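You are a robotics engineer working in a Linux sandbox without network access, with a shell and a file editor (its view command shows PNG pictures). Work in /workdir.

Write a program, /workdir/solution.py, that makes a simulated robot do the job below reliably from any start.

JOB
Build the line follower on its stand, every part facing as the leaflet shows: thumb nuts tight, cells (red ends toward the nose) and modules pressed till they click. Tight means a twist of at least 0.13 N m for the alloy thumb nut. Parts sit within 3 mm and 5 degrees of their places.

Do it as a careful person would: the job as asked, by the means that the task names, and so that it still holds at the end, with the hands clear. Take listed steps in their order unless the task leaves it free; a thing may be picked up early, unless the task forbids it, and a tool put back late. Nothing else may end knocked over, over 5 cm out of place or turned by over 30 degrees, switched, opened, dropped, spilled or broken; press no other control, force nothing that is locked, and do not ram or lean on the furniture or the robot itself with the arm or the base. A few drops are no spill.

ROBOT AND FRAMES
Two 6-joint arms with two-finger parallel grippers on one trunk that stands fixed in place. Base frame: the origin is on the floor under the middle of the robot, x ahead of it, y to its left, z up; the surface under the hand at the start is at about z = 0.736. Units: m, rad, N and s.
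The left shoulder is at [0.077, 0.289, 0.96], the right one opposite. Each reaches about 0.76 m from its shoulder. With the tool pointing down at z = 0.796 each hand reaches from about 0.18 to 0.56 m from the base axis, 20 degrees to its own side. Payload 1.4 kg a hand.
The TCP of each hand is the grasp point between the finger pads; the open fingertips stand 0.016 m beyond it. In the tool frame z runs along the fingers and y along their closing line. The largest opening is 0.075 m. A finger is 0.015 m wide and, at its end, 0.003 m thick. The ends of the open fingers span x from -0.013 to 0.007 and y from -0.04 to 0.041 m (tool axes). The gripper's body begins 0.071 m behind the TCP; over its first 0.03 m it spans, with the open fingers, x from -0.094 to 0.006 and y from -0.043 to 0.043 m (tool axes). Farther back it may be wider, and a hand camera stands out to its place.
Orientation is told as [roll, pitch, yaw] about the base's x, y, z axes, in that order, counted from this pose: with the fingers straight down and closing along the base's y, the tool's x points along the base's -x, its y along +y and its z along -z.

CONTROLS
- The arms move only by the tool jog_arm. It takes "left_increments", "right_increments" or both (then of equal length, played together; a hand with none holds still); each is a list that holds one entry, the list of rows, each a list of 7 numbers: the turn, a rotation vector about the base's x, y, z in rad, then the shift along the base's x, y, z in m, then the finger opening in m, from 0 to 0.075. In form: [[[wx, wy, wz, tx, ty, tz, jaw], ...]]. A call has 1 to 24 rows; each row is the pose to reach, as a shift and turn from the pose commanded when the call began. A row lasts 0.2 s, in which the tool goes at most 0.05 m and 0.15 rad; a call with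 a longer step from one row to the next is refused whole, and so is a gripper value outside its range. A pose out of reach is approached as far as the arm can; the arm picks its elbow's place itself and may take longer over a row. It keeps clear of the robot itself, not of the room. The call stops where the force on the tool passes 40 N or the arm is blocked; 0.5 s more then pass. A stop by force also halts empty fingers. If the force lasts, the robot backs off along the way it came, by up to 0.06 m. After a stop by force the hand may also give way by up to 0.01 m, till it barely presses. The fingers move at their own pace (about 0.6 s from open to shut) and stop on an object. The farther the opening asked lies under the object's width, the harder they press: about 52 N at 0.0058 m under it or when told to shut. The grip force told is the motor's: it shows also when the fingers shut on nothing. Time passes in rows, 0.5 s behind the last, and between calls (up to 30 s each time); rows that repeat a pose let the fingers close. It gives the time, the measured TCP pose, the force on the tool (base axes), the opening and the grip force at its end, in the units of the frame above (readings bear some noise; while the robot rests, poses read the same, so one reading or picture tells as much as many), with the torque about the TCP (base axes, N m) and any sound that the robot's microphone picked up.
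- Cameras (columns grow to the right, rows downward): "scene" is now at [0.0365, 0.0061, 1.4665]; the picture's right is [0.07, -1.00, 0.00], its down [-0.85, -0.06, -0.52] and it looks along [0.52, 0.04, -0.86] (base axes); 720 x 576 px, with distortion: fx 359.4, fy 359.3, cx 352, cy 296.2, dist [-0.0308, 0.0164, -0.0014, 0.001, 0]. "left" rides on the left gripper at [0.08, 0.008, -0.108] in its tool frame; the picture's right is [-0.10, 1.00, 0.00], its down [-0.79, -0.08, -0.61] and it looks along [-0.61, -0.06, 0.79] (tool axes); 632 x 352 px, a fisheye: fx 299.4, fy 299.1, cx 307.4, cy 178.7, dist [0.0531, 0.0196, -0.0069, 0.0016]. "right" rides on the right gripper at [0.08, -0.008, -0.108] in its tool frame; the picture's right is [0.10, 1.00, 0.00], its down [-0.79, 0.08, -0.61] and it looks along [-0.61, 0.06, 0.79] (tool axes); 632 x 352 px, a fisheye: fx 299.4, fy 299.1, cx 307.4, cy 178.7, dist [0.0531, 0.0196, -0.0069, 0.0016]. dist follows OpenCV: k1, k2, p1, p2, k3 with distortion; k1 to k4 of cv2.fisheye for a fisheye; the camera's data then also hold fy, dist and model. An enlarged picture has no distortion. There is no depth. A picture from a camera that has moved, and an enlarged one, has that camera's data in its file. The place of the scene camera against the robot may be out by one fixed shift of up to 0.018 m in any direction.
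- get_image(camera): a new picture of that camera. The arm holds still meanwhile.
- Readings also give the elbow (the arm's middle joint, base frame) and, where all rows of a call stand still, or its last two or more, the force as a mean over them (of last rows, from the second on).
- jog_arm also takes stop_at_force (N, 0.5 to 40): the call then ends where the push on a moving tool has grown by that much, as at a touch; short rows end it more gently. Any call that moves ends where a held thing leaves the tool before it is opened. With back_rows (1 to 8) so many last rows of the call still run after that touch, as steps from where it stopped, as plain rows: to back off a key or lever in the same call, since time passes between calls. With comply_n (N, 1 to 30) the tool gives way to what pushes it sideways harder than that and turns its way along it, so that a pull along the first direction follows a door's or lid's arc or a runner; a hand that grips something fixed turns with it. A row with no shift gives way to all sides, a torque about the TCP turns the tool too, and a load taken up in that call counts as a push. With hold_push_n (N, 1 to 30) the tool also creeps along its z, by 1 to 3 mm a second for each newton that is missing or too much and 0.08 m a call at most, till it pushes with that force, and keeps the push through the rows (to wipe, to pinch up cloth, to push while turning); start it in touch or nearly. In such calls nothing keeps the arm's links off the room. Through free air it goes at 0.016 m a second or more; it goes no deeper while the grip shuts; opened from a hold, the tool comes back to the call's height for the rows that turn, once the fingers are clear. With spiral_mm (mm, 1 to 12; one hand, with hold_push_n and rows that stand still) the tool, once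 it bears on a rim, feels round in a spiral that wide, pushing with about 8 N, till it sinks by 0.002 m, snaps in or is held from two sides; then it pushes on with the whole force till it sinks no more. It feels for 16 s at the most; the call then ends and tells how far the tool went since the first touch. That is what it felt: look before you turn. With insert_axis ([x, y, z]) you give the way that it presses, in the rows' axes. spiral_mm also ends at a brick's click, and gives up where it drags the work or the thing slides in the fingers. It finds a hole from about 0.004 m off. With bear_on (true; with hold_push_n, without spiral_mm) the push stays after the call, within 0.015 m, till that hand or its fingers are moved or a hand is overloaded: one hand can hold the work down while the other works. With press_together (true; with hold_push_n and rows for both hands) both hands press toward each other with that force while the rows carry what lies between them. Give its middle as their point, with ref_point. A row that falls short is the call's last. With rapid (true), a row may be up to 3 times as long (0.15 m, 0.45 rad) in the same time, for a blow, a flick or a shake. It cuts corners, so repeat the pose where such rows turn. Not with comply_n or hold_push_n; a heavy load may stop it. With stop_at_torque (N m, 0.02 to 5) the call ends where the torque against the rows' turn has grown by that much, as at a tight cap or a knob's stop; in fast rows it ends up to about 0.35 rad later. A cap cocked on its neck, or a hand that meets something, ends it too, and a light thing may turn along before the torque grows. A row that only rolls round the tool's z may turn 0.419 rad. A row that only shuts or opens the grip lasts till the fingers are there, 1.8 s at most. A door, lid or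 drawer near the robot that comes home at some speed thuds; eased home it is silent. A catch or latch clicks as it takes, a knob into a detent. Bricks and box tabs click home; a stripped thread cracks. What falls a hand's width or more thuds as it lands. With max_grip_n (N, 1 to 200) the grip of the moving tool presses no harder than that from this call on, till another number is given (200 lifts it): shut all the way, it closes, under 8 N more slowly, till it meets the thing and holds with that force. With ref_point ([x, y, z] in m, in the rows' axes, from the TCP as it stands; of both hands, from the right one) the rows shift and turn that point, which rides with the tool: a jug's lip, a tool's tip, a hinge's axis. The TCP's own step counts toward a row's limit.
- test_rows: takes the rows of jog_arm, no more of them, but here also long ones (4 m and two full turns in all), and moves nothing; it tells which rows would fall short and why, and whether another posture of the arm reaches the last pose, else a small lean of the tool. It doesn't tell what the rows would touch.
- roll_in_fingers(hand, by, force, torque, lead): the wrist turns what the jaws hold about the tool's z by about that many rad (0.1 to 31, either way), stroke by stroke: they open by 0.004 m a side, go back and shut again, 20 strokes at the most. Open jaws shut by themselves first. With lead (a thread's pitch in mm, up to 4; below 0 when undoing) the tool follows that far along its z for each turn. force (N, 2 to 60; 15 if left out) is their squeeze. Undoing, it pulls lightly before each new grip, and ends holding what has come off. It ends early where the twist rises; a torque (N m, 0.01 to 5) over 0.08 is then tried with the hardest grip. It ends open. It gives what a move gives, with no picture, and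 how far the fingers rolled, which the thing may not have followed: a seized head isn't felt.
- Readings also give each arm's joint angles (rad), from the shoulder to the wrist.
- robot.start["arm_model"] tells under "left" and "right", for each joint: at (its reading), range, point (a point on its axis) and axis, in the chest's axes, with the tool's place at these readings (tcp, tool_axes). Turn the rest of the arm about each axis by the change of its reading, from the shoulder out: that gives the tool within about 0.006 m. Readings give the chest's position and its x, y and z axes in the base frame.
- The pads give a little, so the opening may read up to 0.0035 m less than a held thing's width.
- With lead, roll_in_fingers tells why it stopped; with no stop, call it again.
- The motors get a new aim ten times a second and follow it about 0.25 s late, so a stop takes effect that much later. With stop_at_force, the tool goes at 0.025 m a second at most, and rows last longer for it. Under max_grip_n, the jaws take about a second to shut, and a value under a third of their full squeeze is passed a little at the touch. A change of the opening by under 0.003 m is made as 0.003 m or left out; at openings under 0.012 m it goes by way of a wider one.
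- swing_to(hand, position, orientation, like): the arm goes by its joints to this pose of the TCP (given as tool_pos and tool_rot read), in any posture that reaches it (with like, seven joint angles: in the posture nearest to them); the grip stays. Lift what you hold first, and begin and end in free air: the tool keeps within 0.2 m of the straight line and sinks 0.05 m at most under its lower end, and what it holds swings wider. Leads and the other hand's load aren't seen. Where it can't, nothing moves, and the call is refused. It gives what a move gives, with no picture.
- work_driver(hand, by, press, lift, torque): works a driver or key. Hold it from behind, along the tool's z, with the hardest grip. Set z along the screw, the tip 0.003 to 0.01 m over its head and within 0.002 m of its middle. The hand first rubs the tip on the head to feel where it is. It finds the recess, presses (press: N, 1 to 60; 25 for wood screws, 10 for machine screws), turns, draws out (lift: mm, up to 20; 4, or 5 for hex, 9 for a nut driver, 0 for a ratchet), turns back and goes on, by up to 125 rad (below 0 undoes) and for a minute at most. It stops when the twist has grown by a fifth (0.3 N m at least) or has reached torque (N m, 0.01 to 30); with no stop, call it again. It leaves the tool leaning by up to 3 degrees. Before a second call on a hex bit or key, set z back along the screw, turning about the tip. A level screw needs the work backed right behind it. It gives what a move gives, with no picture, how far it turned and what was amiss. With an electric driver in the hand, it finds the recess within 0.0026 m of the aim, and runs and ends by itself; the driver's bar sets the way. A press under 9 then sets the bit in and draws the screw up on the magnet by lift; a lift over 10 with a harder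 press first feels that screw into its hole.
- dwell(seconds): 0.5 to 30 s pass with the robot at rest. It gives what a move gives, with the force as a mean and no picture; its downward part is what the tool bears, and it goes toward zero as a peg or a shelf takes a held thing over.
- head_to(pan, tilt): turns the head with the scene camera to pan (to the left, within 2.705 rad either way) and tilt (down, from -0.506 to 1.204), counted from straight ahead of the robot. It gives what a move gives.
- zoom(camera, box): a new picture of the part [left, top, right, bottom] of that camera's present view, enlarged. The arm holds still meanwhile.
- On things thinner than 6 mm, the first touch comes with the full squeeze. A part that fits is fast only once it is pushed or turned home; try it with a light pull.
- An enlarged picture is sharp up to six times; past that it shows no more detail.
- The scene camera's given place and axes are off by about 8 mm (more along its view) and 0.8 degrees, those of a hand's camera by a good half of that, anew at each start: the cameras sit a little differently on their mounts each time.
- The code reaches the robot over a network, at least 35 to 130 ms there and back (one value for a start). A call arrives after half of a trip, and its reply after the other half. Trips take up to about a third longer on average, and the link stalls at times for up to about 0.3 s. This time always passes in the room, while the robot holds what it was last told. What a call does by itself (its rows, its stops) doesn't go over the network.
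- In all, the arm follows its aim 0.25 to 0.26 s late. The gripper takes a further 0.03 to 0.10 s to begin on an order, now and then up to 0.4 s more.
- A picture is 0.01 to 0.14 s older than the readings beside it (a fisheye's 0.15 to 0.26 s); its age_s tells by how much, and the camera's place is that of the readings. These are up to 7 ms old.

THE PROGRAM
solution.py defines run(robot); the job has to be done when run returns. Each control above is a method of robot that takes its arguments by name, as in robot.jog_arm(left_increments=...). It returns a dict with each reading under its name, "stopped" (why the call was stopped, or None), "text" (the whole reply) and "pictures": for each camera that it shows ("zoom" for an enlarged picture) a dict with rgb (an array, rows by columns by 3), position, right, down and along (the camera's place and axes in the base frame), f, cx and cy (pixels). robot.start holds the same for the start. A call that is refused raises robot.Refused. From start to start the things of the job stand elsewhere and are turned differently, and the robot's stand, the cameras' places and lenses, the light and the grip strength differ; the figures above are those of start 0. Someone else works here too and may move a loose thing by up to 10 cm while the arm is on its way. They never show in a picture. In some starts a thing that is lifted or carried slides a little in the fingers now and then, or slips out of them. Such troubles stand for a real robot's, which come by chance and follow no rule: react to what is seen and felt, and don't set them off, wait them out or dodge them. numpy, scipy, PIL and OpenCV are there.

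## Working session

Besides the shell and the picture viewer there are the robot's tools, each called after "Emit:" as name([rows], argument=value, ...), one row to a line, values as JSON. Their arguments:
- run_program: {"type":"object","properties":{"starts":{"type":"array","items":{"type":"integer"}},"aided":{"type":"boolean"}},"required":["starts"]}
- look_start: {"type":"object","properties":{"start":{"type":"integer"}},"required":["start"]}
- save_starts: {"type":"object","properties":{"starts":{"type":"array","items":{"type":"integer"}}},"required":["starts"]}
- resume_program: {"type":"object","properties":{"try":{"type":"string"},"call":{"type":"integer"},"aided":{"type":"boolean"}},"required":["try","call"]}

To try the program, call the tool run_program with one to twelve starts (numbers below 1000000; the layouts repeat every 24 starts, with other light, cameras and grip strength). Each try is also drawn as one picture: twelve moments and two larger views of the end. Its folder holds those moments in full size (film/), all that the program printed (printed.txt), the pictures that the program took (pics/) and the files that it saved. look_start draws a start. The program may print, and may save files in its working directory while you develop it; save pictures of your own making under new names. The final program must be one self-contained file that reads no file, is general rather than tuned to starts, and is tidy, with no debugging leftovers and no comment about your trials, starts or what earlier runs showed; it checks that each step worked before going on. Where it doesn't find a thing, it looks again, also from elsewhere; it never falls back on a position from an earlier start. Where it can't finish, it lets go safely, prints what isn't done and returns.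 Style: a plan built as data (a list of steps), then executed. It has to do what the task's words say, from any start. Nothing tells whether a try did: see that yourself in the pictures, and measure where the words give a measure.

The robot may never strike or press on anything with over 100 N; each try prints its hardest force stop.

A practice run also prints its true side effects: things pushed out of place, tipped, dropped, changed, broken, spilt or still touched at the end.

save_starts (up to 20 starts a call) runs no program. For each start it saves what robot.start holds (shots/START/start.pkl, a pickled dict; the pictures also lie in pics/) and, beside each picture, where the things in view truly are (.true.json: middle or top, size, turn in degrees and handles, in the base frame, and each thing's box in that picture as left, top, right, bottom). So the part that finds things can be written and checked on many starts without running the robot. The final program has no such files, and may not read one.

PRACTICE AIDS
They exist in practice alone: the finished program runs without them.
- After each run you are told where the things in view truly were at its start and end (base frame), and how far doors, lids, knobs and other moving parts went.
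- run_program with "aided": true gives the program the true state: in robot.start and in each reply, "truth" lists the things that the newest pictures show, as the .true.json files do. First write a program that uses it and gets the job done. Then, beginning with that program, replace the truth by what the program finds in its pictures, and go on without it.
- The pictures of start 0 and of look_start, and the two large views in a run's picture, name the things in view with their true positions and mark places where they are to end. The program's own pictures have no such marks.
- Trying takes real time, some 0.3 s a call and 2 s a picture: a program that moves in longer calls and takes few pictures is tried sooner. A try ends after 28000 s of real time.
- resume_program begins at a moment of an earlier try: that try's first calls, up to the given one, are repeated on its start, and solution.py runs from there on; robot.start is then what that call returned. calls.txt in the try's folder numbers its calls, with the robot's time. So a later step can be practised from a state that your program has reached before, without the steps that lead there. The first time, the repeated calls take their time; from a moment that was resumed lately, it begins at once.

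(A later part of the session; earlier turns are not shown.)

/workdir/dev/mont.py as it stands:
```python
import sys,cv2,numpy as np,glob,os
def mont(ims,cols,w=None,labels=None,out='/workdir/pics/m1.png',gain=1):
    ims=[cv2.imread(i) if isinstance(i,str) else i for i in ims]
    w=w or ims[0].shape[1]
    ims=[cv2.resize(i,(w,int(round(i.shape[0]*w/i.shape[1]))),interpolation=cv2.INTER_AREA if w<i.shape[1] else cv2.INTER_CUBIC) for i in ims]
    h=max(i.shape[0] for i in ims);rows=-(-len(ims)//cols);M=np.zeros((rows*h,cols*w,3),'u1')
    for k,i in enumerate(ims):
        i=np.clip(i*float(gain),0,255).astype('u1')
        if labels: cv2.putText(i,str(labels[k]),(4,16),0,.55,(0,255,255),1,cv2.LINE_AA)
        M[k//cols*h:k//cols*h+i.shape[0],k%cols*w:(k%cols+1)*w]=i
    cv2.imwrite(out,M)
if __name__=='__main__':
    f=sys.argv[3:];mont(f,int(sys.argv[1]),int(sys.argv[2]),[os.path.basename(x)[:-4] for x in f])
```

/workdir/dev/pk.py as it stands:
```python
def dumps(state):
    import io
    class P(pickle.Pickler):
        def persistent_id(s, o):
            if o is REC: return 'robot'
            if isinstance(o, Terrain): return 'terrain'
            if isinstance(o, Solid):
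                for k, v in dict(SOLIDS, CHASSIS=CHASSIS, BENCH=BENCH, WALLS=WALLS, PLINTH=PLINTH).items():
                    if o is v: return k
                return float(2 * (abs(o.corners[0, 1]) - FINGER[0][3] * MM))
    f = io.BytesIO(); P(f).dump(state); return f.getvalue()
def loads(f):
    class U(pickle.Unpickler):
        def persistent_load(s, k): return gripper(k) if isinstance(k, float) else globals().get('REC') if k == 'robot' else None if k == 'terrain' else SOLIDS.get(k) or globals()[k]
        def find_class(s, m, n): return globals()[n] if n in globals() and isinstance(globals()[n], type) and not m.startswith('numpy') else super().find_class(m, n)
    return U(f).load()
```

```bash
cd /workdir/dev; cat src/g_sight.py src/h_world.py
```

```text
# ----------------------------------------------------------------------------
# Noticing things on the bench and telling what they are
# ----------------------------------------------------------------------------

MAIN_COLOURS = {"drive unit": "yellow", "clamp bar": "red", "deck": "white", "cell": "green", "buzzer": "orange",
                "driver": "red", "controller": "blue", "range sensor": "teal", "line sensor": "purple"}
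COMPASS = rot_z(np.arange(16) * np.pi / 8)[:, 0]
LONG = 0.06
SURE = 0.7


def within_reach(points):
    """Whether places belong to that part of the bench where things may lie."""
    x, y = np.abs(points[..., 0]), points[..., 1]
    return (x < 0.59) & (y > -0.35) & (y < np.where(x > 0.225, 0.29, 0.16))


class Novelty:
    """How a picture, at a coarser scale, differs from the known bodies in it."""

    def __init__(self, view, bodies, scale, window):
        self.view, self.scale, self.maps = view, scale, {}
        small = cv2.resize(view.smooth(0.3 * scale), None, fx=1 / scale, fy=1 / scale, interpolation=cv2.INTER_AREA)
        self.shape = small.shape[:2]
        self.pixels = (np.indices(self.shape)[::-1].transpose(1, 2, 0) + 0.5) * scale - 0.5
        depth, colour, owner, _ = trace(view, bodies, self.pixels.reshape(-1, 2))
        self.points = apply(view.pose, view.rays(self.pixels.reshape(-1, 2)) * depth[:, None]).reshape(small.shape)
        self.depth, self.owner = depth.reshape(self.shape), owner.reshape(self.shape)
        self.expected = tones(colour ** 2, 110).reshape(small.shape)
        self.bare, change = np.zeros(self.shape, bool), tones(small, view.level) - self.expected
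        lighting = np.zeros_like(change) + np.median(change[self.owner >= 0], axis=0)
        for level in (0, TABLE):
            flat = ((np.abs(self.points[..., 2] - level) < 0.1 * MM) & (self.owner == 0)).astype(np.uint8)
            inner = cv2.erode(flat, np.ones((3, 3))) > 0
            if inner.sum() > 60:
                self.bare |= inner
                lighting[flat > 0] = self.background(change, inner, window)[flat > 0]
        self.change = change - lighting
        self.surprise = self.oddness(self.change)

    @staticmethod
    def oddness(change):
        """Shadows make a surface darker, and hardly change its hue."""
        light = change[..., 0] / np.where(change[..., 0] > 0, 0.06, 0.16)
        return np.sqrt(light ** 2 + np.sum(change[..., 1:] ** 2, axis=-1) / (0.035 + 0.1 * np.abs(change[..., 0])) ** 2)

    def background(self, change, mask, window):
        smooth = np.zeros_like(change) + np.median(change[mask], axis=0)
        for width, tolerance in ((2 * window, 6), (window, 3), (window, 2)):
            weight = (mask / (1 + (self.oddness(change - smooth) / tolerance) ** 4)).astype(np.float32)[..., None]
            blurred = cv2.GaussianBlur(np.dstack([(change - smooth) * weight, weight]), (0, 0), width)
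            smooth += blurred[..., :3] / (blurred[..., 3:] + 0.02)
        return smooth

    def spots(self, colours=()):
        """The middles of the patches that stand out from the bare bench, or elsewhere have one of some colours; the plainest first."""
        odd = self.bare & (self.surprise > 2.2)
        for colour in colours:
            alike = (self.evidence(0.8 * np.array(COLOURS[colour])) > 0.3) & (self.depth > 0.15)
            odd |= cv2.morphologyEx(alike.astype(np.uint8), cv2.MORPH_OPEN, np.ones((3, 3))) > 0
        odd = cv2.morphologyEx((odd & within_reach(self.points)).astype(np.uint8), cv2.MORPH_CLOSE, np.ones((3, 3)))
        count, labels = cv2.connectedComponents(odd)
        area = (self.depth * self.scale / self.view.f / MM) ** 2
        found = []
        for label in range(1, count):
            patch = labels == label
            weight = np.sum(area[patch] * np.minimum(self.surprise[patch], 6))
            floor = self.points[patch].mean(0)
            if weight > 150 and patch.sum() > 3 and norm(floor - self.view.pose[:3, 3]) < 0.45:
                found.append((weight, self.view.on_level(self.pixels[patch].mean(0), floor[2] + 0.007)[0]))
        return sorted(found, key=lambda item: -item[0])

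    def evidence(self, colour):
        """For each place of the picture, how much better a colour explains it than the known bodies do."""
        key = tuple(np.round(colour / 10))
        if key not in self.maps:
            meant = tones((10 * np.array(key)) ** 2, 110) - self.expected
            miss = (self.change - meant) / np.array([0.4, 0.14, 0.14])
            miss[..., 1:] /= 1 + 1.2 * np.linalg.norm(meant[..., 1:], axis=-1, keepdims=True)
            plain = np.where(self.bare, np.minimum(self.surprise, 8), np.minimum(self.surprise / 3, 2.5))
            self.maps[key] = np.log((1 + plain ** 2 / 2) / (2 + np.minimum(np.sum(miss ** 2, axis=-1), 40)))
        return self.maps[key]

    def score(self, solid, pose, reach=0, stride=1):
        """The evidence for a body at the best of its shifts by some strides, that shift, its area (mm2) and the share of it that shows."""
        corners = self.view.project(apply(pose, solid.corners))
        at, skip = (corners + 0.5) / self.scale, max(1, stride // 2)
        low, high = (np.clip(end, 0, self.shape[::-1]).astype(int) for end in (at.min(0), at.max(0) + 1))
        places = np.mgrid[low[1]:high[1]:skip, low[0]:high[0]:skip].reshape(2, -1)
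        depth, colour, owner, _ = trace(self.view, [(solid, pose)], self.pixels[tuple(places)])
        shown = (owner == 0) & (depth < self.depth[tuple(places)] + 0.004)
        if not shown.any():
            return -np.inf, np.zeros(2), 0.0, 0.0
        steps = stride * np.mgrid[-reach:reach + 1, -reach:reach + 1].reshape(2, -1, 1)
        at = np.clip(places[:, None, shown] + steps, 0, np.array(self.shape)[:, None, None] - 1)
        shades, which = np.unique(np.round(colour[shown], -1), axis=0, return_inverse=True)
        totals = sum(self.evidence(shade)[tuple(at[..., which.ravel() == k])].sum(1) for k, shade in enumerate(shades))
        area = (depth[shown].mean() * skip * self.scale / self.view.f / MM) ** 2
        share = self.view.inside(corners).mean() * shown.sum() / np.sum(owner == 0)
        return area * totals.max(), steps[::-1, totals.argmax(), 0] * self.scale, area * shown.sum(), share


@cache
def outer_points(kind):
    return skin(SOLIDS[kind], 0.005)


def lying(kind, R, place, terrain):
    """The pose of a part, turned so, that rests on the terrain with its middle over a place."""
    pose = frame(R, np.r_[place[:2], 0] - R @ SOLIDS[kind].middle)
    return shift(z=-terrain.clearance(apply(pose, outer_points(kind)))) @ pose


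def on_sight_line(kind, R, view, pixel, terrain):
    """Likewise, with its middle seen at a pixel."""
    eye, points = view.pose[:3, 3], (outer_points(kind) - SOLIDS[kind].middle) @ R.T
    ray = (view.on_level(pixel, 0)[0] - eye) / -eye[2]
    low, high = TABLE, min(0.11, eye[2] - 0.02)
    for count in (25, 25):
        heights = np.linspace(high, low, count)
        free = terrain.clearance(points + (eye + np.outer(heights - eye[2], ray))[:, None]) > 0
        last = count - 1 - np.argmax(free[::-1])
        high, low = heights[last], heights[min(last + 1, count - 1)]
    return frame(R, eye + (high - eye[2]) * ray - R @ SOLIDS[kind].middle)


def unlike(kind, turns, R, angle):
    """Whether a turn of a part looks different, by more than an angle, from all of some others."""
    return not turns or np.einsum("nab,sab->ns", turns, R @ SYMMETRIES[kind][:, :3, :3]).max() < 1 + 2 * np.cos(angle)


def leaning(kind, ways):
    """The turns in which a part may lie flat or leaning down some ways, each with the number of its stance."""
    leans = [np.eye(3)] + [rot(np.cross(UP, way) * angle * DEG) for angle in (13, 27, 40) for way in ways]
    return [(k, lean @ turn) for lean in leans for k, (R, _) in enumerate(stances(kind)) for turn in headings(kind, R, 15 * DEG)]


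@cache
def leaning_anyhow(kind):
    found = []
    for stance, R in leaning(kind, COMPASS):
        if unlike(kind, [turn for _, turn in found], R, 13 * DEG):
            found.append((stance, R))
    return found


def likely_turns(kind, place, terrain):
    """At a step, a small part may lean down it; a long one may lie across anything near by."""
    solid = SOLIDS[kind]
    heights = terrain.height(place + np.multiply.outer([0.2, 0.4, 0.6] if solid.span > LONG else [0.4], COMPASS * solid.span))
    if np.ptp(heights) < 0.004:
        return leaning(kind, [])
    if solid.span > LONG:
        return leaning_anyhow(kind)
    return leaning(kind, [unit((heights.mean() - heights[0]) @ COMPASS + 1e-9)])


@dataclass
class Finding:
    kind: str
    pose: np.ndarray
    match: float
    evidence: float
    area: float
    shown: float

    @property
    def worth(self):
        return max(self.evidence, 60 * self.match) * (0.3 + self.match)

    @property
    def sound(self):
        """Colours and outline both speak for it, or else the outline alone does so beyond doubt."""
        needed = 0.75 if self.evidence < 0.25 * self.area else 0.45 if self.kind in MAIN_COLOURS else 0.58
        return self.shown > 0.65 and self.match > needed


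def examine(novelty, others, kind, pose, terrain):
    """Fit a part that lies on the terrain to a picture, beginning at a guess; the larger it is, the more its size tells its height."""
    solid, view = SOLIDS[kind], novelty.view
    per_mm, bulk = view.f * MM / norm(pose[:3, 3] - view.pose[:3, 3]), max(1.0, solid.span / 0.05)
    for reaches in ((max(2.4 * per_mm * bulk, 9), 7), (6, 3)):
        flat = np.ptp(terrain.height(apply(pose, outer_points(kind)))) < MM
        level = flat and settled(kind, pose[:3, :3])[2] @ pose[2, :3] > np.cos(6 * DEG)
        prior = stiffness(np.array([0.15, 0.15, 8] if level else [5, 5, 8]) * DEG, np.array([3, 3, (0.15 if level else 0.4) * bulk ** 2]) * bulk * MM)
        R, middle = pose[:3, :3], apply(pose, solid.middle)
        steep = unit(view.pose[:3, 3] - middle)[2] > 0.45
        resting = on_sight_line(kind, R, view, view.project(middle), terrain) if steep else lying(kind, R, middle, terrain)
        pose = pose if solid.span > LONG and reaches[0] < 9 else resting
        fit = fit_edges([view], [(solid, pose)], others, apply(pose, solid.middle), prior, reaches, spacing=4)
        pose = fit.motion @ pose
    evidence, _, area, shown = novelty.score(solid, pose)
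    return Finding(kind, pose, fit.match, evidence, area, shown)


def confirm(novelty, others, kind, pose, terrain):
    """Fit a part where it should be, and if need be from a little to each side."""
    findings = []
    for step in [np.zeros(3), *3.5 * MM * rot_z(np.arange(6) * np.pi / 3)[:, 0]]:
        findings.append(examine(novelty, others, kind, shift(*step) @ pose, terrain))
        if findings[-1].match > SURE:
            break
    return max(findings, key=lambda found: found.match)


def strip_gap(view, pose, others):
    """How much lighter the middle of a buzzer's base looks than its corners, on its x faces and its y faces.

    The gap between its two strips shows on the y faces; a face that is not seen gives 0.
    """
    eye = apply(inverse(pose), view.pose[:3, 3]) - [0, 0, 0.004]
    tone = tones(view.smooth(1.2), view.level)[..., 0]
    contrasts = []
    for axis in (0, 1):
        points = np.zeros((3, 3, 4, 3))
        points[..., axis] = 6.5 * np.sign(eye[axis])
        points[..., 1 - axis] = np.add.outer([-5.4, 0, 5.4], [-0.4, 0, 0.4])[..., None]
        points[..., 2] = [1.2, 1.8, 2.4, 3]
        points = apply(pose, points.reshape(-1, 3) * MM)
        pixels = view.project(points)
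        hidden = trace(view, others + [(SOLIDS["buzzer"], pose)], pixels)[0] < apply(inverse(view.pose), points)[:, 2] - 0.003
        if abs(unit(eye)[axis]) < 0.4 or hidden.any() or not view.inside(pixels).all():
            contrasts.append(0.0)
        else:
            left, middle, right = cv2.remap(tone, pixels[None].astype(np.float32), None, cv2.INTER_LINEAR).reshape(3, -1).mean(1)
            contrasts.append(middle - min(left, right) + 1e-6)
    return contrasts


def likeliest_bore(view, pixels, place):
    """Which of some pixels looks most like a nut's bore, dark in an even ring; gives its point at the height of a place."""
    rings = view.project(place + np.multiply.outer([MM, 4.5 * MM, 7 * MM], COMPASS).reshape(-1, 3)) - view.project(place)
    tone = cv2.remap(tones(view.smooth(1.2), view.level)[..., 0], (pixels[:, None] + rings).astype(np.float32), None, cv2.INTER_LINEAR)
    bore, ring = np.split(tone, [len(COMPASS)], axis=1)
    return view.on_level(pixels[np.argmax((ring.mean(1) - bore.mean(1)) / (ring.std(1) + 0.03))], place[2])[0]


def identify(novelty, others, place, kinds, terrain):
    """What lies near a place in a close view: the findings, the best first."""
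    view, guesses, findings = novelty.view, [], []
    distance = norm(place - view.pose[:3, 3])
    seen_at = np.linalg.norm(novelty.pixels - view.project(place), axis=2) * distance / view.f

    def aligned(kind, R, pixel, reach, share):
        stride = max(1, round(share * SOLIDS[kind].span * view.f / distance / novelty.scale))
        score, step, *_ = novelty.score(SOLIDS[kind], on_sight_line(kind, R, view, pixel, terrain), reach, stride)
        return score, pixel + step

    for kind in kinds:
        near = seen_at < SOLIDS[kind].span / 2 + 0.006
        colours = {name: np.array(COLOURS[name]) for name in {piece.colour for piece in SOLIDS[kind].pieces}}
        gains = np.max([novelty.evidence(shade * colour)[near] for colour in colours.values() for shade in (1, 0.6)], 0).clip(0)
        if kind not in MAIN_COLOURS:
            bore = likeliest_bore(view, novelty.pixels[seen_at < max(0.022, 1.5 * seen_at.min())], place + 0.005 * UP)
            findings.append(examine(novelty, others, kind, lying(kind, np.eye(3), bore, terrain), terrain))
        elif novelty.evidence(0.8 * colours[MAIN_COLOURS[kind]])[near].clip(0).sum() < 0.1 * gains.sum():
            continue
        if gains.sum() > 10:
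            middle = np.average(novelty.pixels[near], axis=0, weights=gains)
            guesses += [(*aligned(kind, R, middle, 6, 0.06), kind, stance, R)
                        for stance, R in likely_turns(kind, view.on_level(middle, place[2])[0], terrain)]
    guesses.sort(key=lambda guess: -guess[0])
    chosen, tried = {kind: [] for kind in kinds}, set()
    for rank, (score, pixel, kind, stance, R) in enumerate(guesses):
        rival = not chosen[kind] and score > 0.7 * guesses[0][0]
        wanted = rank < 40 and len(findings) < 9 or rival or kind == guesses[0][2] and (kind, stance) not in tried
        if wanted and unlike(kind, chosen[kind], R, 18 * DEG):
            tried.add((kind, stance))
            chosen[kind].append(R)
            pose = on_sight_line(kind, R, view, aligned(kind, R, pixel, 3, 0.03)[1], terrain)
            findings.append(examine(novelty, others, kind, pose, terrain))
    return sorted(findings, key=lambda found: -found.worth)
# ----------------------------------------------------------------------------
# What is known of the bench, and getting about above it
# ----------------------------------------------------------------------------

FOLDED = np.array([0.3, -0.5, 0.2, 1.4, 0, 0])
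STRAY_HEIGHT = 0.02


@dataclass(eq=False)
class Part:
    kind: str
    pose: np.ndarray
    fitted: str = ""
    on_rest: bool = False
    on_chassis: bool = False
    thread: float = 0.0
    match: float = 1.0

    @property
    def solid(self):
        return SOLIDS[self.kind]

    @property
    def body(self):
        return self.solid, self.pose

    @property
    def middle(self):
        return apply(self.pose, self.solid.middle)


class Workshop:
    """The two hands and the parts that lie about or are fitted; a held part belongs to its hand."""

    def __init__(self, robot):
        self.robot = robot
        board, match = find_board(robot.zoom(camera="scene", box=[0, 0, 720, 576])["pictures"]["zoom"])
        say('board', match, '')  #D
        self.hands = [Hand(robot, name, board) for name in ("left", "right")]
        self.fixtures = [(BENCH, np.eye(4)), (CHASSIS, np.eye(4))]
        self.room = [(WALLS, np.eye(4)), (PLINTH, inverse(board))]
        self.ground = Terrain(self.fixtures + self.room)
        self.parts = [Part(kind, pose, on_rest=True) for kind, pose in RESTS]
        self.lost = [Part(kind, None) for kind in LOOSE]
        self.working = None
        globals()['SHOP'] = self  #D

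    def landmarks(self, without=None):
        return self.fixtures + [part.body for part in self.parts if (part.fitted or part.on_rest) and part is not without]

    def clutter(self, without=None):
        return [part.body for part in self.parts if not (part.fitted or part.on_rest) and part is not without]

    def look(self, hand, point, width):
        """A view round a point, with its camera's pose corrected by the landmarks in it.

        The chassis has some play on its stand, so close views of it leave the bench out and count for more.
        """
        view, landmarks = hand.view(point, width), self.landmarks()
        close = int(width < 0.21 and np.all(np.abs(point - CHASSIS.middle) < CHASSIS.high - CHASSIS.middle + [0, 0, 0.03]))
        before = hand.pose  #D
        fit = hand.orient(view, landmarks[close:], landmarks[:close] + self.clutter() + self.room, 8 if close else 1)
        say('  look', fit.match, int(fit.support), fmt(difference(hand.pose, before)))  #D
        if not hand.held: snap('look', view, self.landmarks(), self.clutter() + hand.bodies())  #D
        return view

    def terrain(self, without=None):
        return Terrain([part.body for part in self.parts if part is not without], self.ground)

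    def other(self, hand):
        return self.hands[hand is self.hands[0]]

    def folded(self, hand):
        return FOLDED * [hand.side, 1, 1, 1, 1, 1]

    def headroom(self, hand, q, terrain):
        """How far a hand, its load and its arm stay from everything, with margins fit for travel."""
        calibration, other = hand.calibration, self.other(hand)
        tool, spine = calibration.modelled(q), arm_spine(calibration, q)
        points = [opened(FINGERTIPS[::3], hand.jaw), opened(FINGER_ROOTS[::3], hand.jaw), HAND_BODY[::2]]
        if hand.held:
            points.append(apply(hand.hold, skin(hand.held.solid, 0.015)))
        points = apply(tool, np.vstack(points))
        theirs = np.vstack([arm_spine(other.calibration, other.q), apply(other.pose, [[0, 0, -0.02], [0.08, 0, -0.11]])])
        ours = np.concatenate([spine, points[..., ::12, :]], axis=-2)
        apart = np.linalg.norm(ours[..., None, :] - theirs, axis=-1).min((-1, -2)) - 0.11
        return np.minimum.reduce([terrain.clearance(points, 14), points[..., 2].min(-1) - STRAY_HEIGHT, apart,
                                  terrain.clearance(spine, ARM_RADIUS + 10) - ARM_RADIUS * MM])

    def way_up(self, hand, q, terrain):
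        """Joint angles, from these straight up until the hand is above its surroundings."""
        pose = hand.calibration.pose(q)
        path = np.array([q] + [hand.joints(shift(z=0.015 * k) @ pose) for k in range(1, 7)])
        possible = np.all((path > JOINT_LOW - [0, 0, 0.1, 0, 0, 0]) & (path < JOINT_HIGH), axis=1)
        path = path[:1 + np.cumprod(possible[1:]).sum()]
        return list(path[:1 + np.argmax(np.minimum(self.headroom(hand, path, terrain), 0.008) - 1e-4 * np.arange(len(path)))])

    def route(self, hand, start, end, terrain):
        """The shortest clear one of many arched ways between two postures, as a function of the share gone."""
        random = np.random.default_rng(0)
        lift = np.linalg.lstsq(jacobian((start + end) / 2, forward((start + end) / 2)[:3, 3])[3:, :4], UP, rcond=0.05)[0]
        bulges = [np.r_[lift * height, 0, 0] for height in np.arange(0, 0.2, 0.02)]
        bulges += [(self.folded(hand) - (start + end) / 2) * random.random() * [0, 1, 1, 1, 1, 0]
                   + random.normal(0, 0.15, 6) for _ in range(200)]

        def way(bulge, shares):
            arch = np.sqrt(np.sin(np.pi * np.clip(shares, 0, 1))) * np.minimum(1, 8 * np.minimum(shares, 1 - shares))
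            return start + np.outer(shares, end - start) + np.outer(arch, bulge)

        first, last = (self.headroom(hand, q, terrain) for q in (start, end))
        for bulge in sorted(bulges, key=norm):
            q = way(bulge, np.linspace(0, 1, 41))
            at = forward(q)[:, :3, 3]
            needed = np.minimum.reduce([first + 0.2 * np.linalg.norm(at - at[0], axis=1), np.full(len(q), 0.02),
                                        last + 0.2 * np.linalg.norm(at - at[-1], axis=1)]) - 0.003
            allowed = (np.all(q > np.minimum.reduce([JOINT_LOW, start, end]) - 1e-6)
                       and np.all(q < np.maximum.reduce([JOINT_HIGH, start, end]) + 1e-6))
            if allowed and np.all(self.headroom(hand, q, terrain) > needed):
                return partial(way, bulge)
        raise Trouble(f"the {hand.hand} hand finds no clear way")

    def travel(self, hand, q):
        """Take a hand to a posture: up out of any nook, over, and down into the new one."""
        other = self.other(hand)
        if norm(other.q - self.folded(other)) > 0.3 and norm(q - self.folded(hand)) > 0.3:
            self.travel(other, self.folded(other))
        if self.working is not hand:
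            self.working = hand
            hand.swing(hand.aim)
        terrain = self.terrain()
        near = difference(hand.calibration.pose(q), hand.pose)
        if norm(near[3:5]) < 0.004 and norm(near[:3]) < 0.06:
            path = hand.line(hand.calibration.pose(q), 0.012)
        else:
            up, down = self.way_up(hand, hand.q, terrain), self.way_up(hand, q, terrain)[::-1]
            way = self.route(hand, up[-1], down[0], terrain)
            shares = np.linspace(0, 1, 101)
            poses = forward(way(shares))
            steps = np.linalg.norm(difference(poses[1:], poses[:-1]).reshape(-1, 2, 3), axis=2) / [0.3, 0.06]
            gone = np.r_[0, np.cumsum(steps.max(1) + 1e-6)]
            eased = (1 - np.cos(np.linspace(0, np.pi, int(1.3 * gone[-1]) + 4)[1:])) / 2
            path = [*up[1:], *way(np.interp(eased * gone[-1], gone, shares)), *down[len(down) == 1:]]
        reply = hand.follow(path, rapid=True)
        say('  travel', hand.hand, len(path), 'to', hand.pose[:3, 3] / MM, 'miss', fmt(difference(hand.pose, hand.calibration.pose(q))), reply['stopped'])  #D
        if reply["stopped"]:
            raise Trouble(f"the {hand.hand} hand was stopped on its way: {reply['stopped']}")

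    def viewpoint(self, point, distance, hands, slant=0.0, shun=()):
        """A hand and a posture whose camera looks down on a point, from another side than the shunned places."""
        turns = np.array([rot_z(azimuth) @ rot_x(np.pi - tilt) @ rot_z(roll) @ rot_x(-0.42)
                          for azimuth in np.arange(12) * np.pi / 6 for tilt in np.radians([8, 20, 32, 44])
                          for roll in np.arange(12) * np.pi / 6])
        sights = turns @ rot_x(0.42)[:, 2]
        cameras = frame(turns, point - distance * sights)
        terrain, choices = self.terrain(), []
        for hand in hands:
            q = hand.calibration.rough_joints(cameras @ inverse(hand.mount))
            cost = 3 * np.abs(np.arccos(-sights[:, 2]) - slant) + 0.15 * np.abs(q - hand.q).max(1) + strain(q)
            for place in shun:
                cost += 2 * np.exp(-np.sum((sights - unit(point - place)) ** 2, axis=1) / 0.4 ** 2)
            margin = 0.015 + 3 * np.sqrt(hand.calibration.doubt(hand.q)[5, 5])
            good = np.flatnonzero(strain(q) < 1)
            good = good[self.headroom(hand, q[good], terrain) > min(margin, 0.06)]
            choices += [(cost[k], hand, q[k]) for k in good]
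        if not choices:
            raise Trouble("no camera can be brought to look there")
        return min(choices, key=lambda choice: choice[0])[1:]
```

```bash
cd /workdir/dev; cat src/e_arm.py | sed -n 120,363p; cat f11.py; cat z2.py z3.py; cat ed.py; cat B; cat K
```

```text
    def local(self, q):
        where, residual = self.latest
        return residual * np.exp(-np.sum((q - where) ** 2) / 0.4 ** 2)

    def pose(self, q):
        return moved(self.modelled(q), self.local(q))

    def rough_joints(self, T):
        true = backward(inverse(self.foot) @ T @ inverse(self.seat))
        return true - self.slack(true - self.values[6:12])

    def joints(self, T):
        q = self.rough_joints(T)
        for _ in range(2):
            true = backward(inverse(self.foot) @ moved(T, -self.local(q)) @ inverse(self.seat))
            q = true - self.slack(q)
        return q

    def jacobian(self, q, point):
        J = jacobian(q + self.slack(q), apply(inverse(self.foot), point))
        return np.kron(np.eye(2), self.foot[:3, :3]) @ J

    def slopes(self, q):
        """The twist of the tool for a change of each unknown."""
        T = self.modelled(q)
        J = self.jacobian(q, T[:3, 3])
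        return np.c_[carry_twist(self.foot[:3, 3], T[:3, 3]), J, J * gravity_torques(q), np.kron(np.eye(2), T[:3, :3])]

    def doubt(self, q):
        """The covariance of the tool's pose."""
        slopes = self.slopes(q)
        return slopes @ self.covariance @ slopes.T + np.diag(self.UNEXPLAINED ** 2)

    def learn(self, q, pose, covariance):
        self.sightings = [s for s in self.sightings if norm(s[0] - q) > 0.08][-39:]
        self.sightings.append((q, pose, np.linalg.inv(covariance + np.diag(self.UNEXPLAINED ** 2))))
        for _ in range(3 if len(self.sightings) < 4 else 1):
            normal, pull = np.diag(self.SPREAD ** -2), -self.values / self.SPREAD ** 2
            for where, seen, weight in self.sightings:
                slopes, miss = self.slopes(where), difference(seen, self.modelled(where))
                weight = weight / max(1.0, miss @ weight @ miss / 25) ** (len(self.sightings) > 5)
                normal += slopes.T @ weight @ slopes
                pull += slopes.T @ weight @ miss
            self.covariance = np.linalg.inv(normal)
            self.adopt(self.values + self.covariance @ pull)
        self.latest = (q, difference(pose, self.modelled(q)))


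class Friction:
    """How far each motor's aim has to lead its joint: against its turning and, as a sag, either way.

    Both have a fixed part and a part that grows with the load.
    """

    SPREAD = np.array([0.0025, 0.025, 0.035, 0.002])

    def __init__(self):
        self.values = np.c_[np.array([5.5, 6, 5.5, 9, 10, 10]) * 1e-3, np.full(6, 0.145), np.full(6, 0.035), np.zeros(6)]
        self.covariance = np.tile(np.diag(self.SPREAD ** 2), (6, 1, 1))

    @staticmethod
    def terms(q, direction, load=0.0):
        torque = gravity_torques(q) / MOTOR_STIFFNESS
        return np.stack(np.broadcast_arrays(direction, direction * np.abs(load - torque), -torque, 1), axis=-1)

    def lead(self, q, direction, load=0.0):
        return np.sum(self.terms(q, direction, load) * self.values, axis=-1)

    def learn(self, q, direction, short):
        """Take in by how much the joints that had a direction fell short."""
        terms = self.terms(q, direction) * np.abs(direction)[:, None]
        self.covariance += 0.06 * (np.diag(self.SPREAD ** 2) - self.covariance)
        linked = np.einsum("jab,jb->ja", self.covariance, terms)
        gain = linked / (np.sum(linked * terms, axis=1) + aim_scatter(q) ** 2)[:, None]
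        self.covariance -= gain[:, :, None] * linked[:, None]
        self.values = np.clip(self.values + gain * (direction * np.clip(direction * short, -0.014, 0.008))[:, None],
                              [0.001, 0.07, -0.05, -0.006], [0.018, 0.2, 0.12, 0.006])


class Arm:
    """Moves are planned in joint angles; each joint's aim leads it by its friction and its play."""

    def __init__(self, robot, hand, board):
        self.robot, self.hand = robot, hand
        self.side = 1 if hand == "left" else -1
        self.stand = shift(0.06, 0.3 * self.side, 0.96)
        self.calibration = Calibration(inverse(board) @ self.stand)
        self.friction, self.weight = Friction(), 0.0
        self.jaw, self.clicks = OPEN, 0
        self.q = self.aim = self.motors = backward(inverse(self.stand) @ read_pose(robot.start, hand))
        self.take(robot.start)

    def take_pose(self, reading, angles=None):
        """Blend the readings of tool and joints; the links follow the motors once the gears' give and play are used up."""
        tool = inverse(self.stand) @ reading
        motors = backward(tool)
        J = jacobian(motors, tool[:3, 3]) * np.repeat([1, 7], 3)[:, None]
        signs = np.where(np.equal(JOINT_AXES, 1), 1, -self.side)
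        told, trust = (self.motors, 0.05) if angles is None else ((np.delete(angles, 2) - READ_ZEROS) * signs, 1)
        self.motors = motors + np.linalg.solve(J.T @ J + trust * np.eye(6), trust * (told - motors))
        driven = self.motors - FLEX * (self.aim - self.motors)
        self.q = np.clip(self.q, driven - GEAR_PLAY, driven + GEAR_PLAY)

    def take(self, reply):
        """Take in the readings of a reply."""
        if reply.get("stopped"):
            self.aim = backward(inverse(self.stand) @ read_pose(reply, self.hand))
        self.gap, self.angles = reply[self.hand + "_finger_gap"], list(reply[self.hand + "_joint angles"])
        self.take_pose(read_pose(reply, self.hand), self.angles)
        self.listen(reply)
        self.twist, self.rested = reply[self.hand + "_wrist_torque"][2], False
        self.force, self.reply = self.calibration.foot[:3, :3] @ reply[self.hand + "_ft_force"], {k: v for k, v in reply.items() if k != 'pictures'}  #D

    def listen(self, reply):
        sounds = " ".join(line for line in reply.get("text", "").splitlines() if "heard" in line)
        self.clicks += sounds.count("snap") + sounds.count("click")
        if sounds or reply.get('stopped'): say('SOUND', sounds, reply.get('stopped'))  #D

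    @property
    def pose(self):
        return self.calibration.pose(self.q)

    def joints(self, T):
        return self.calibration.joints(T)

    def aim_for(self, q, direction, load=0.0):
        """The aims that bring the joints to these angles from a direction, or let them rest there."""
        carrying = self.weight * jacobian(q, forward(q)[..., :3, 3])[..., 5, :] / MOTOR_STIFFNESS
        return q + direction * GEAR_PLAY + self.friction.lead(q, direction, load) + carrying + load

    def send(self, aims, jaws=None, **options):
        """Play joint aims, one a row, with more rows put in where a step is too long."""
        jaws = [self.jaw] * len(aims) if jaws is None else jaws
        limit = np.array([0.14, 0.046]) * (3 if options.get("rapid") else 1)
        rows, last = [], self.aim
        for aim, jaw in zip(aims, jaws):
            count = 1
            while True:
                steps = np.linspace(last, aim, count + 1)
                poses = forward(steps)
                if np.all(np.linalg.norm(difference(poses[1:], poses[:-1]).reshape(-1, 2, 3), axis=2) < limit):
                    break
                count += 1
            rows += [(step, jaw) for step in steps[1:]]
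            last = aim
        for first in range(0, len(rows), 24):
            batch = rows[first:first + 24]
            start = forward(self.aim)
            increments = [[*difference(forward(aim), start).tolist(), float(jaw)] for aim, jaw in batch]
            reply = self.robot.jog_arm(**{self.hand + "_increments": [increments]}, **options)
            if "out of reach" in reply["text"]:
                reply["stopped"] = reply["stopped"] or "out of reach"
            self.aim, self.jaw = batch[-1]
            self.take(reply)
            if reply["stopped"]:
                self.swing(self.aim)
                break
        return reply

    def swing(self, aim):
        """Set the aim outright, to one near by: after a stop of either hand, this makes the aim known again."""
        pose = self.stand @ forward(aim)
        turn = Rotation.from_matrix(pose[:3, :3] @ TOOL_DOWN).as_euler("xyz")
        try:
            reply = self.robot.swing_to(hand=self.hand, position=pose[:3, 3].tolist(), orientation=turn.tolist(), like=self.angles)
        except self.robot.Refused:
            say('SWING REFUSED', traceback.format_exc()[-300:])  #D
            reply = self.robot.jog_arm(**{self.hand + "_increments": [[[*difference(forward(aim), forward(self.aim)).tolist(), self.jaw]] * 2]}, rapid=True)
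        self.aim = aim
        self.take(reply)

    def aims_along(self, start, path):
        """Aims for a path and for a last row at its end, led by as much as the damped joints lag; also the directions."""
        steps = np.diff(np.vstack([start, path, path[-1]]), axis=0)
        directions = np.clip(steps[:-1] / 1e-3, -1, 1)
        aims = self.aim_for(np.array(path), directions)
        return [*(aims + ROWS_LATE * (steps[:-1] + steps[1:]) / 2), aims[-1]], directions

    def follow(self, path, **options):
        """Lead the joints through a path of joint angles, one a row, and learn their friction."""
        start = self.q
        aims, directions = self.aims_along(start, path)
        reply = self.send(aims, **options)
        if not reply["stopped"]:
            steady = (np.abs(directions[-2:].mean(0)) == 1) & (np.abs(path[-1] - start) > 0.005)
            slow = len(path) > 2 and np.abs(path[-1] - path[-3]).max() < 0.04
            self.friction.learn(self.q, directions[-1] * steady * slow, path[-1] - self.q)
        return reply

    def line(self, T, step=0.02):
        """Joint angles along the straight way to a pose."""
        start = self.pose
        twist = difference(T, start)
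        count = int(max(norm(twist[3:]) / step, norm(twist[:3]) / 0.12)) + 1
        return [self.joints(between(start, T, (k + 1) / count)) for k in range(count)]

    def approach(self, T):
        """Go straight to a pose, ever more slowly."""
        start = self.pose
        length = max(norm(T[:3, 3] - start[:3, 3]), 0.002)
        left = [gap / length for gap in (0.06, 0.045, 0.03, 0.018, 0.009, 0.004, 0.0015, 0) if gap < 0.85 * length]
        return self.follow([self.joints(between(T, start, share)) for share in left])

    def nudge(self, miss, point, gauge):
        """Make up a small twist about a point with those joints that do it most surely; tells whether the hand was free to go."""
        slopes = self.calibration.jacobian(self.q, point)
        J, miss, scatter = gauge @ slopes, gauge @ miss, aim_scatter(self.q)
        best = (np.inf, np.zeros(6))
        for chosen in list(itertools.product((0, 1), repeat=6))[1:]:
            used = J * chosen
            turn = np.linalg.solve(used.T @ used + np.eye(6) / 0.05 ** 2, used.T @ miss)
            cost = np.sum((used @ turn - miss) ** 2) + 0.5 * np.sum((used * scatter) ** 2)
            best = min(best, (cost, turn), key=lambda item: item[0])
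        start, direction = self.q, np.sign(best[1])
        meant = start + np.clip(best[1], -0.05, 0.05) - 0.3 * direction * scatter
        stopped = self.send([self.aim_for(meant, direction)] * 3)["stopped"]
        short = direction * np.maximum(direction * (meant - self.q), 0)
        free = not stopped and norm(slopes[3:] @ short) < max(3.5 * MM, 0.6 * norm(slopes[3:] @ (meant - start)))
        if free:
            self.friction.learn(self.q, direction, meant - self.q)
        say('    nudge', best[1] / MM, (self.q - start) / MM, '' if free else 'BLOCKED')  #D
        return free

    def settle(self, T, point, gauge, tries=4):
        """Nudge the tool to a pose; the gauge turns a twist about a point into multiples of what is allowed."""
        blocked = 0
        for _ in range(tries):
            miss = twist_of(T @ inverse(self.pose), point)
            if np.abs(gauge @ miss).max() < 1 or blocked > 1:
                break
            blocked += not self.nudge(miss, point, gauge)

    def loaded(self, q, point, wrench):
        """What is to be added to the aims so that the tool bears on a point with this torque and force."""
        return self.calibration.jacobian(q, point).T @ wrench / MOTOR_STIFFNESS

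    def bear_down(self, point, forces):
        """Press down on a point with each of these forces for a row; the motors also have to wind up their gears."""
        loads = np.outer(forces, self.loaded(self.q, point, np.r_[0, 0, 0, -UP]))
        return self.send(list(self.aim_for(self.q, np.clip(loads / 0.03, -1, 1), loads) + FLEX * loads))

    def grip(self, opening):
        """Move the fingers and let the joints rest."""
        return self.send([self.aim_for(self.q, np.zeros(6))] * 2, [opening] * 2)
from lib import *
import resource
shop=loads(open(glob.glob(folder('048_start63')+'/cp_*after8.pkl')[0],'rb'));shop.ground=Terrain(shop.fixtures+shop.room)
p=[p for p in shop.parts if p.kind=='buzzer'][0]
def m(t): print(t,resource.getrusage(0).ru_maxrss//1024,'MB',round(time.process_time()),'s',flush=True)
m('0');J=Journey(shop,p,seat_of(shop,PLAN[9]));m('J');J.chart();m('chart');grips_of('buzzer',2.5);m('grips');print(J.any_start(2.5,SKEWS).cost);m('any');S=list(rake_strokes(shop,J));m(len(S))
def truth_report(shop, true, kinds=None):
    o = []
    for t in REC.truth:
        k = KINDS[t['name']]
        c = apply(inverse(true), np.array(t['centre'])) / MM
        if (kinds is None or k in kinds) and abs(c[0]) < 150 and abs(c[1]) < 80: o.append(f"{k[:5]} {np.round(c, 1)} y{t['yaw'] - np.degrees(np.arctan2(true[1, 0], true[0, 0])):.0f} t{t.get('tilt')}")
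    say('TRUTH', *o)
def do_steps(shop, steps, tries=4):
    globals()['TRIES'] = tries
    fails = 0
    for i in steps:
        step = PLAN[i]; t0 = REC.t; c0 = REC.calls
        say('=== STEP', i, step.name)
        if attempt(shop, partial(carry_out, step=step)):
            print('FAILED at step', i); fails += 1
            if i in (0, 1, 2, 6) or fails > 2 or attempt(shop, recover): break
        if getattr(shop, 'true', None) is not None: truth_report(shop, shop.true, [step.kind, 'chassis'])
        say('done', i, round(REC.t - t0), 's', REC.calls - c0, 'calls')
        checkpoint(f'after{i}', shop)
    attempt(shop, stand_clear)
def begin(robot):
    globals()['TRIES'] = 3
    if BLOB:
        shop = restore(BLOB)
        have = [p.kind for p in shop.parts + shop.lost + [h.held for h in shop.hands if h.held]]
        shop.lost += [Part(k, None) for k in set(LOOSE) for _ in range(LOOSE.count(k) - have.count(k))]
        if any(h.held for h in shop.hands): recover(shop)
        search(shop)
        return shop
    true = true_board(robot.start['truth']) if any(t['name'] == 'clamp bar' for t in robot.start.get('truth', [])) and any(t['name'] == 'upper deck' for t in robot.start['truth']) else None
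    shop = Workshop(robot); shop.true = true
    assert not (attempt(shop, learn_mounts) or attempt(shop, find_parts))
    say('PARTS', *[f'{p.kind[:4]} {np.round(p.middle / MM)}' for p in shop.parts[4:]], 'LOST', *[p.kind for p in shop.lost])
    checkpoint('ready', shop)
    attempt(shop, bring_forward)
    checkpoint('cleared', shop)
    return shop
def experiment(robot):
    shop = begin(robot)
    do_steps(shop, [i for i, step in enumerate(PLAN) if not fitted_in(shop, step)])
def sub(f,*pairs):
    p='/workdir/dev/'+(f if '/' in f or f.startswith(('harness','z')) else 'src/'+f);s=open(p).read()
    for a,b in zip(pairs[::2],pairs[1::2]):
        assert s.count(a)==1,(f,s.count(a),a[:70]);s=s.replace(a,b)
    open(p,'w').write(s)
def block(f,a,b,new):
    p='/workdir/dev/src/'+f;s=open(p).read();i=s.index(a);k=s.index(b,i) if b else len(s)
    open(p,'w').write(s[:i]+new+s[k:])
#!/bin/bash
# B tag runs...
t=$1; shift; export OMP_NUM_THREADS=1 OPENBLAS_NUM_THREADS=1
python b1.py /tmp/b_$t.0 0 2 "$@" & python b1.py /tmp/b_$t.1 1 2 "$@"; wait; cat /tmp/b_$t.[01] | sort -k2,2 -k3,3n > /tmp/b_$t.txt
awk '{n[$1]++; t+=$NF} END{for(k in n) printf "%s %d  ",k,n[k]; print "time",t/NR}' /tmp/b_$t.txt
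#!/bin/bash
# K run [from] [to] : key lines
./L $1 150 | awk "/STEP ${2:-0}/,/STEP ${3:-99} /" | grep -E "STEP|start|stop |dipped|rubbed|pressed|done|TRUTH|TROUBLE|gripped|put down|slide|found off|SOUND"
```

```bash
cd /workdir/dev; ls /workdir/runs | tail -50 | tr '\n' ' '; cat L; grep -n "def folder" -A4 lib.py; for r in /workdir/runs/04[5-8]_start*; do awk -v r=$(basename $r) '/=== STEP/{s=$0; sub(/.*STEP /,"",s)} /pressed/{p=$0; if (seen) {sub(/.*pressed/,"",p); print r, substr(s,1,14), "|", seen, "->", substr(p,1,8)}; seen=""; after=1; next} /seen  /{if(after){seen=$0; sub(/.*seen  /,"",seen)}; after=0} /dipped/{if(seen) seen=seen" REDIP"; after=0} /done/{seen="";after=0}' $r/log.txt; done | cut -c1-150
```

```text
027_start12 028_start12 029_start12 030_start12 031_start12 032_start12 033_start12 034_start12 035_start12 036_start12 037_start12 038_start22 039_start22 040_start22 041_start22 042_start22 043_start22 044_start31 044_start32 045_start32 046_start28 046_start31 046_start32 046_start37 046_start38 046_start47 047_start48 047_start49 047_start50 047_start51 047_start53 047_start54 047_start57 047_start58 047_start59 047_start61 047_start64 047_start65 048_start50 048_start51 048_start53 048_start57 048_start58 048_start60 048_start63 048_start66 048_start67 048_start68 048_start69 048_start70 #!/bin/bash
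# L run [filter]
cat /workdir/runs/$1*/log.txt | sed 's/  */ /g; s/np.float64//g; s/array//g; s/\.\([0-9]\)[0-9]\{8,\}/.\1/g; s/\[ /[/g; s/ \]/]/g' | cut -c1-${2:-260}
31:def folder(run): return glob.glob(f'/workdir/runs/{run}' + ('' if '_' in run else '_*'))[0]
32-def stored(run,call):
33-    shop,hand,p=loads(open(f'{folder(run)}/v{call:04d}.pkl','rb'));p['rgb']=cv2.imdecode(p['rgb'],1)[:,:,::-1].copy();return shop,hand,p
34-def replay(run,call):
35-    shop,hand,p=stored(run,call);shop.ground=Terrain(shop.fixtures+shop.room)
046_start28 14 near line s |  [-1.35 -0.45  0.49 -0.89 -0.09  0.29] ->  26 1 [-
046_start31 10 driver |  [ 0.21 -0.1   0.09  0.26 -0.09  1.27] ->  26 1 [ 
046_start31 13 far line se |  [-0.61  0.92 -0.05  0.24 -0.18  0.02] ->  26 1 [-
046_start31 14 near line s |  [-0.92  0.62 -0.33  0.2  -0.24  0.66] ->  26 1 [-
046_start32 9 buzzer |  [-0.72  1.09  0.27 -0.13 -0.03  1.32] ->  26 1 [-
046_start32 13 far line se |  [-0.76  0.75 -0.04 -0.31 -0.16  1.23] ->  26 1 [-
046_start38 9 buzzer |  [ 0.11 -0.03 -0.26  0.41  1.34  2.06] ->  26 0 [ 
046_start38 9 buzzer |  [-0.08 -0.03 -0.37  0.21  1.45  1.8 ] ->  30 1 [-
046_start38 10 driver |  [-0.88  0.41  0.45 -0.44  1.84 -0.26] REDIP ->  26 1 [-
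046_start38 11 controller |  [-1.05 -1.27  0.32 -0.8   1.17 -1.23] ->  26 1 [-
046_start47 10 driver |  [-0.76  0.46  0.64  0.62 -0.21  0.97] ->  26 1 [-
046_start47 11 controller |  [-0.31  0.4  -0.02 -0.06 -0.07  1.28] ->  26 1 [-
046_start47 12 range senso |  [ 0.19  0.8  -0.03 -0.09  0.74  1.63] ->  26 1 [0
046_start47 13 far line se |  [-0.78  0.46 -0.22  0.17 -0.17  0.09] ->  26 1 [-
046_start47 14 near line s |  [-1.4  -0.21  0.03  0.74 -0.27  0.85] ->  26 1 [-
047_start48 13 far line se |  [-0.26 -0.23  0.12  0.22  0.38  1.6 ] ->  26 1 [-
047_start50 5 near cell |  [ 0.79  0.04 -0.94 -0.78 -0.35  6.34] ->  26 0 [ 
047_start50 5 near cell |  [ 0.33  1.25 -1.48 -0.88 -0.66  5.16] ->  30 0 [ 
047_start50 5 near cell |  [ 0.07  2.01 -1.5  -0.91 -0.51  4.42] ->  32 0 [-
047_start50 5 near cell |  [-0.37  2.87 -1.15 -0.88 -0.22  3.85] ->  32 0 [-
047_start50 5 near cell |  [-1.04  4.04 -0.89 -0.88  0.06  2.65] REDIP REDIP ->  19 1 [-
047_start51 9 buzzer |  [-0.28 -0.02  0.06  0.04 -0.24  1.62] ->  26 1 [-
047_start51 10 driver |  [-0.03 -0.72 -0.18 -1.07  1.99  5.58] REDIP ->  26 1 [-
047_start51 11 controller |  [-0.58  0.08  0.35  0.27 -0.29  1.29] ->  26 1 [-
047_start51 12 range senso |  [-0.09 -0.21 -1.12 -0.15  0.41  1.31] ->  26 1 [-
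047_start54 14 near line s |  [ 0.2  -0.14  0.05 -0.19  0.17  1.3 ] ->  26 1 [ 
047_start59 9 buzzer |  [ 0.07  0.69 -0.23 -0.86 -0.43  3.  ] ->  26 1 [-
047_start59 10 driver |  [ 0.51  0.34 -0.45 -0.59  1.12  1.15] ->  26 0 [ 
047_start59 10 driver |  [ 0.44  0.17 -0.43 -0.63  1.16  1.09] ->  30 0 [ 
047_start59 10 driver |  [ 0.21  0.03 -0.38 -0.64  1.17  1.05] ->  32 0 [ 
047_start59 10 driver |  [ 0.13  0.29 -0.3  -0.62  1.18  1.05] ->  32 0 [ 
047_start59 10 driver |  [ 0.52  0.55 -0.23 -1.46  2.22  4.76] REDIP REDIP REDIP ->  19 0 [-
047_start59 10 driver |  [-0.37  0.09 -0.06 -0.6  -0.63  1.68] ->  26 1 [-
047_start59 14 near line s |  [-0.59 -0.42 -0.2  -0.13  3.1   0.71] REDIP ->  26 1 [-
047_start61 11 controller |  [-1.05 -0.74  0.53  0.05  0.2   1.46] ->  26 1 [-
047_start65 10 driver |  [-0.78 -0.65 -0.17  1.29  1.2   0.37] REDIP ->  26 1 [-
047_start65 12 range senso |  [-0.09  0.05  0.27  0.42  1.88  0.68] REDIP ->  26 1 [-
047_start65 14 near line s |  [-0.45  0.08  0.41 -0.12 -0.13  0.21] ->  26 1 [-
048_start51 9 buzzer |  [ 0.37  0.18 -0.05  0.13  0.08  1.66] ->  26 1 [ 
048_start51 10 driver |  [-0.07 -0.37  0.02  0.43 -0.19  1.7 ] ->  26 1 [-
048_start51 11 controller |  [-0.04  0.15 -0.1  -0.2  -0.42  1.23] ->  26 1 [-
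048_start51 12 range senso |  [ 0.61 -0.2  -0.19  0.09  0.09  1.96] ->  26 1 [ 
048_start53 9 buzzer |  [-0.47  0.85 -0.09  0.05 -0.19  1.23] ->  26 1 [-
048_start53 10 driver |  [ 0.07 -0.17 -0.05 -0.04  0.39  1.27] ->  26 1 [-
048_start53 12 range senso |  [-0.21  0.02 -0.23 -0.12  1.99  1.89] REDIP ->  26 0 [-
048_start53 12 range senso |  [-1.01  0.44 -0.37 -0.81 -1.17 -0.23] ->  31 0 [-
048_start53 12 range senso |  [-1.07  0.37 -0.4  -0.74 -1.15 -0.18] ->  31 0 [-
048_start53 12 range senso |  [-0.96  0.3  -0.46 -0.69 -1.09 -0.23] REDIP ->  19 0 [-
048_start53 12 range senso |  [-0.68  0.23 -0.6  -1.13 -1.23 -0.96] REDIP ->  26 0 [-
048_start53 12 range senso |  [-0.85  0.2  -0.49 -1.17 -1.79 -0.98] REDIP ->  31 0 [-
048_start53 12 range senso |  [-0.83  0.15 -0.25 -1.14 -1.06 -1.14] REDIP ->  31 0 [-
048_start53 12 range senso |  [-1.13  0.03 -0.54 -0.81 -1.61 -1.09] REDIP REDIP ->  19 1 [-
048_start57 9 buzzer |  [-0.24 -0.37 -0.18  0.77  0.33  1.97] ->  26 1 [-
048_start58 11 controller |  [-0.08  0.27 -0.37 -0.61 -0.18  2.2 ] ->  26 0 [-
048_start58 11 controller |  [-0.33  0.54 -0.73 -0.47 -0.23  1.97] ->  31 0 [-
048_start58 11 controller |  [-0.06  0.99 -1.05 -0.34 -0.28  1.94] ->  31 0 [-
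048_start58 12 range senso |  [ 0.21 -0.08 -0.07 -0.16  0.3   1.79] ->  26 1 [ 
048_start58 14 near line s |  [ 0.12  0.51 -0.2  -0.13  0.23  1.79] ->  26 1 [-
048_start60 13 far line se |  [ 0.26 -0.1  -0.08  0.07 -0.56  1.21] ->  26 1 [ 
048_start67 9 buzzer |  [-0.74  0.94 -1.07  0.07  0.15  1.49] ->  26 1 [-
048_start67 10 driver |  [-0.64  1.75 -0.35 -0.34 -0.32  1.52] ->  26 1 [-
048_start70 12 range senso |  [ 0.03  0.25  0.19 -0.27  0.17  1.33] ->  26 1 [-
```

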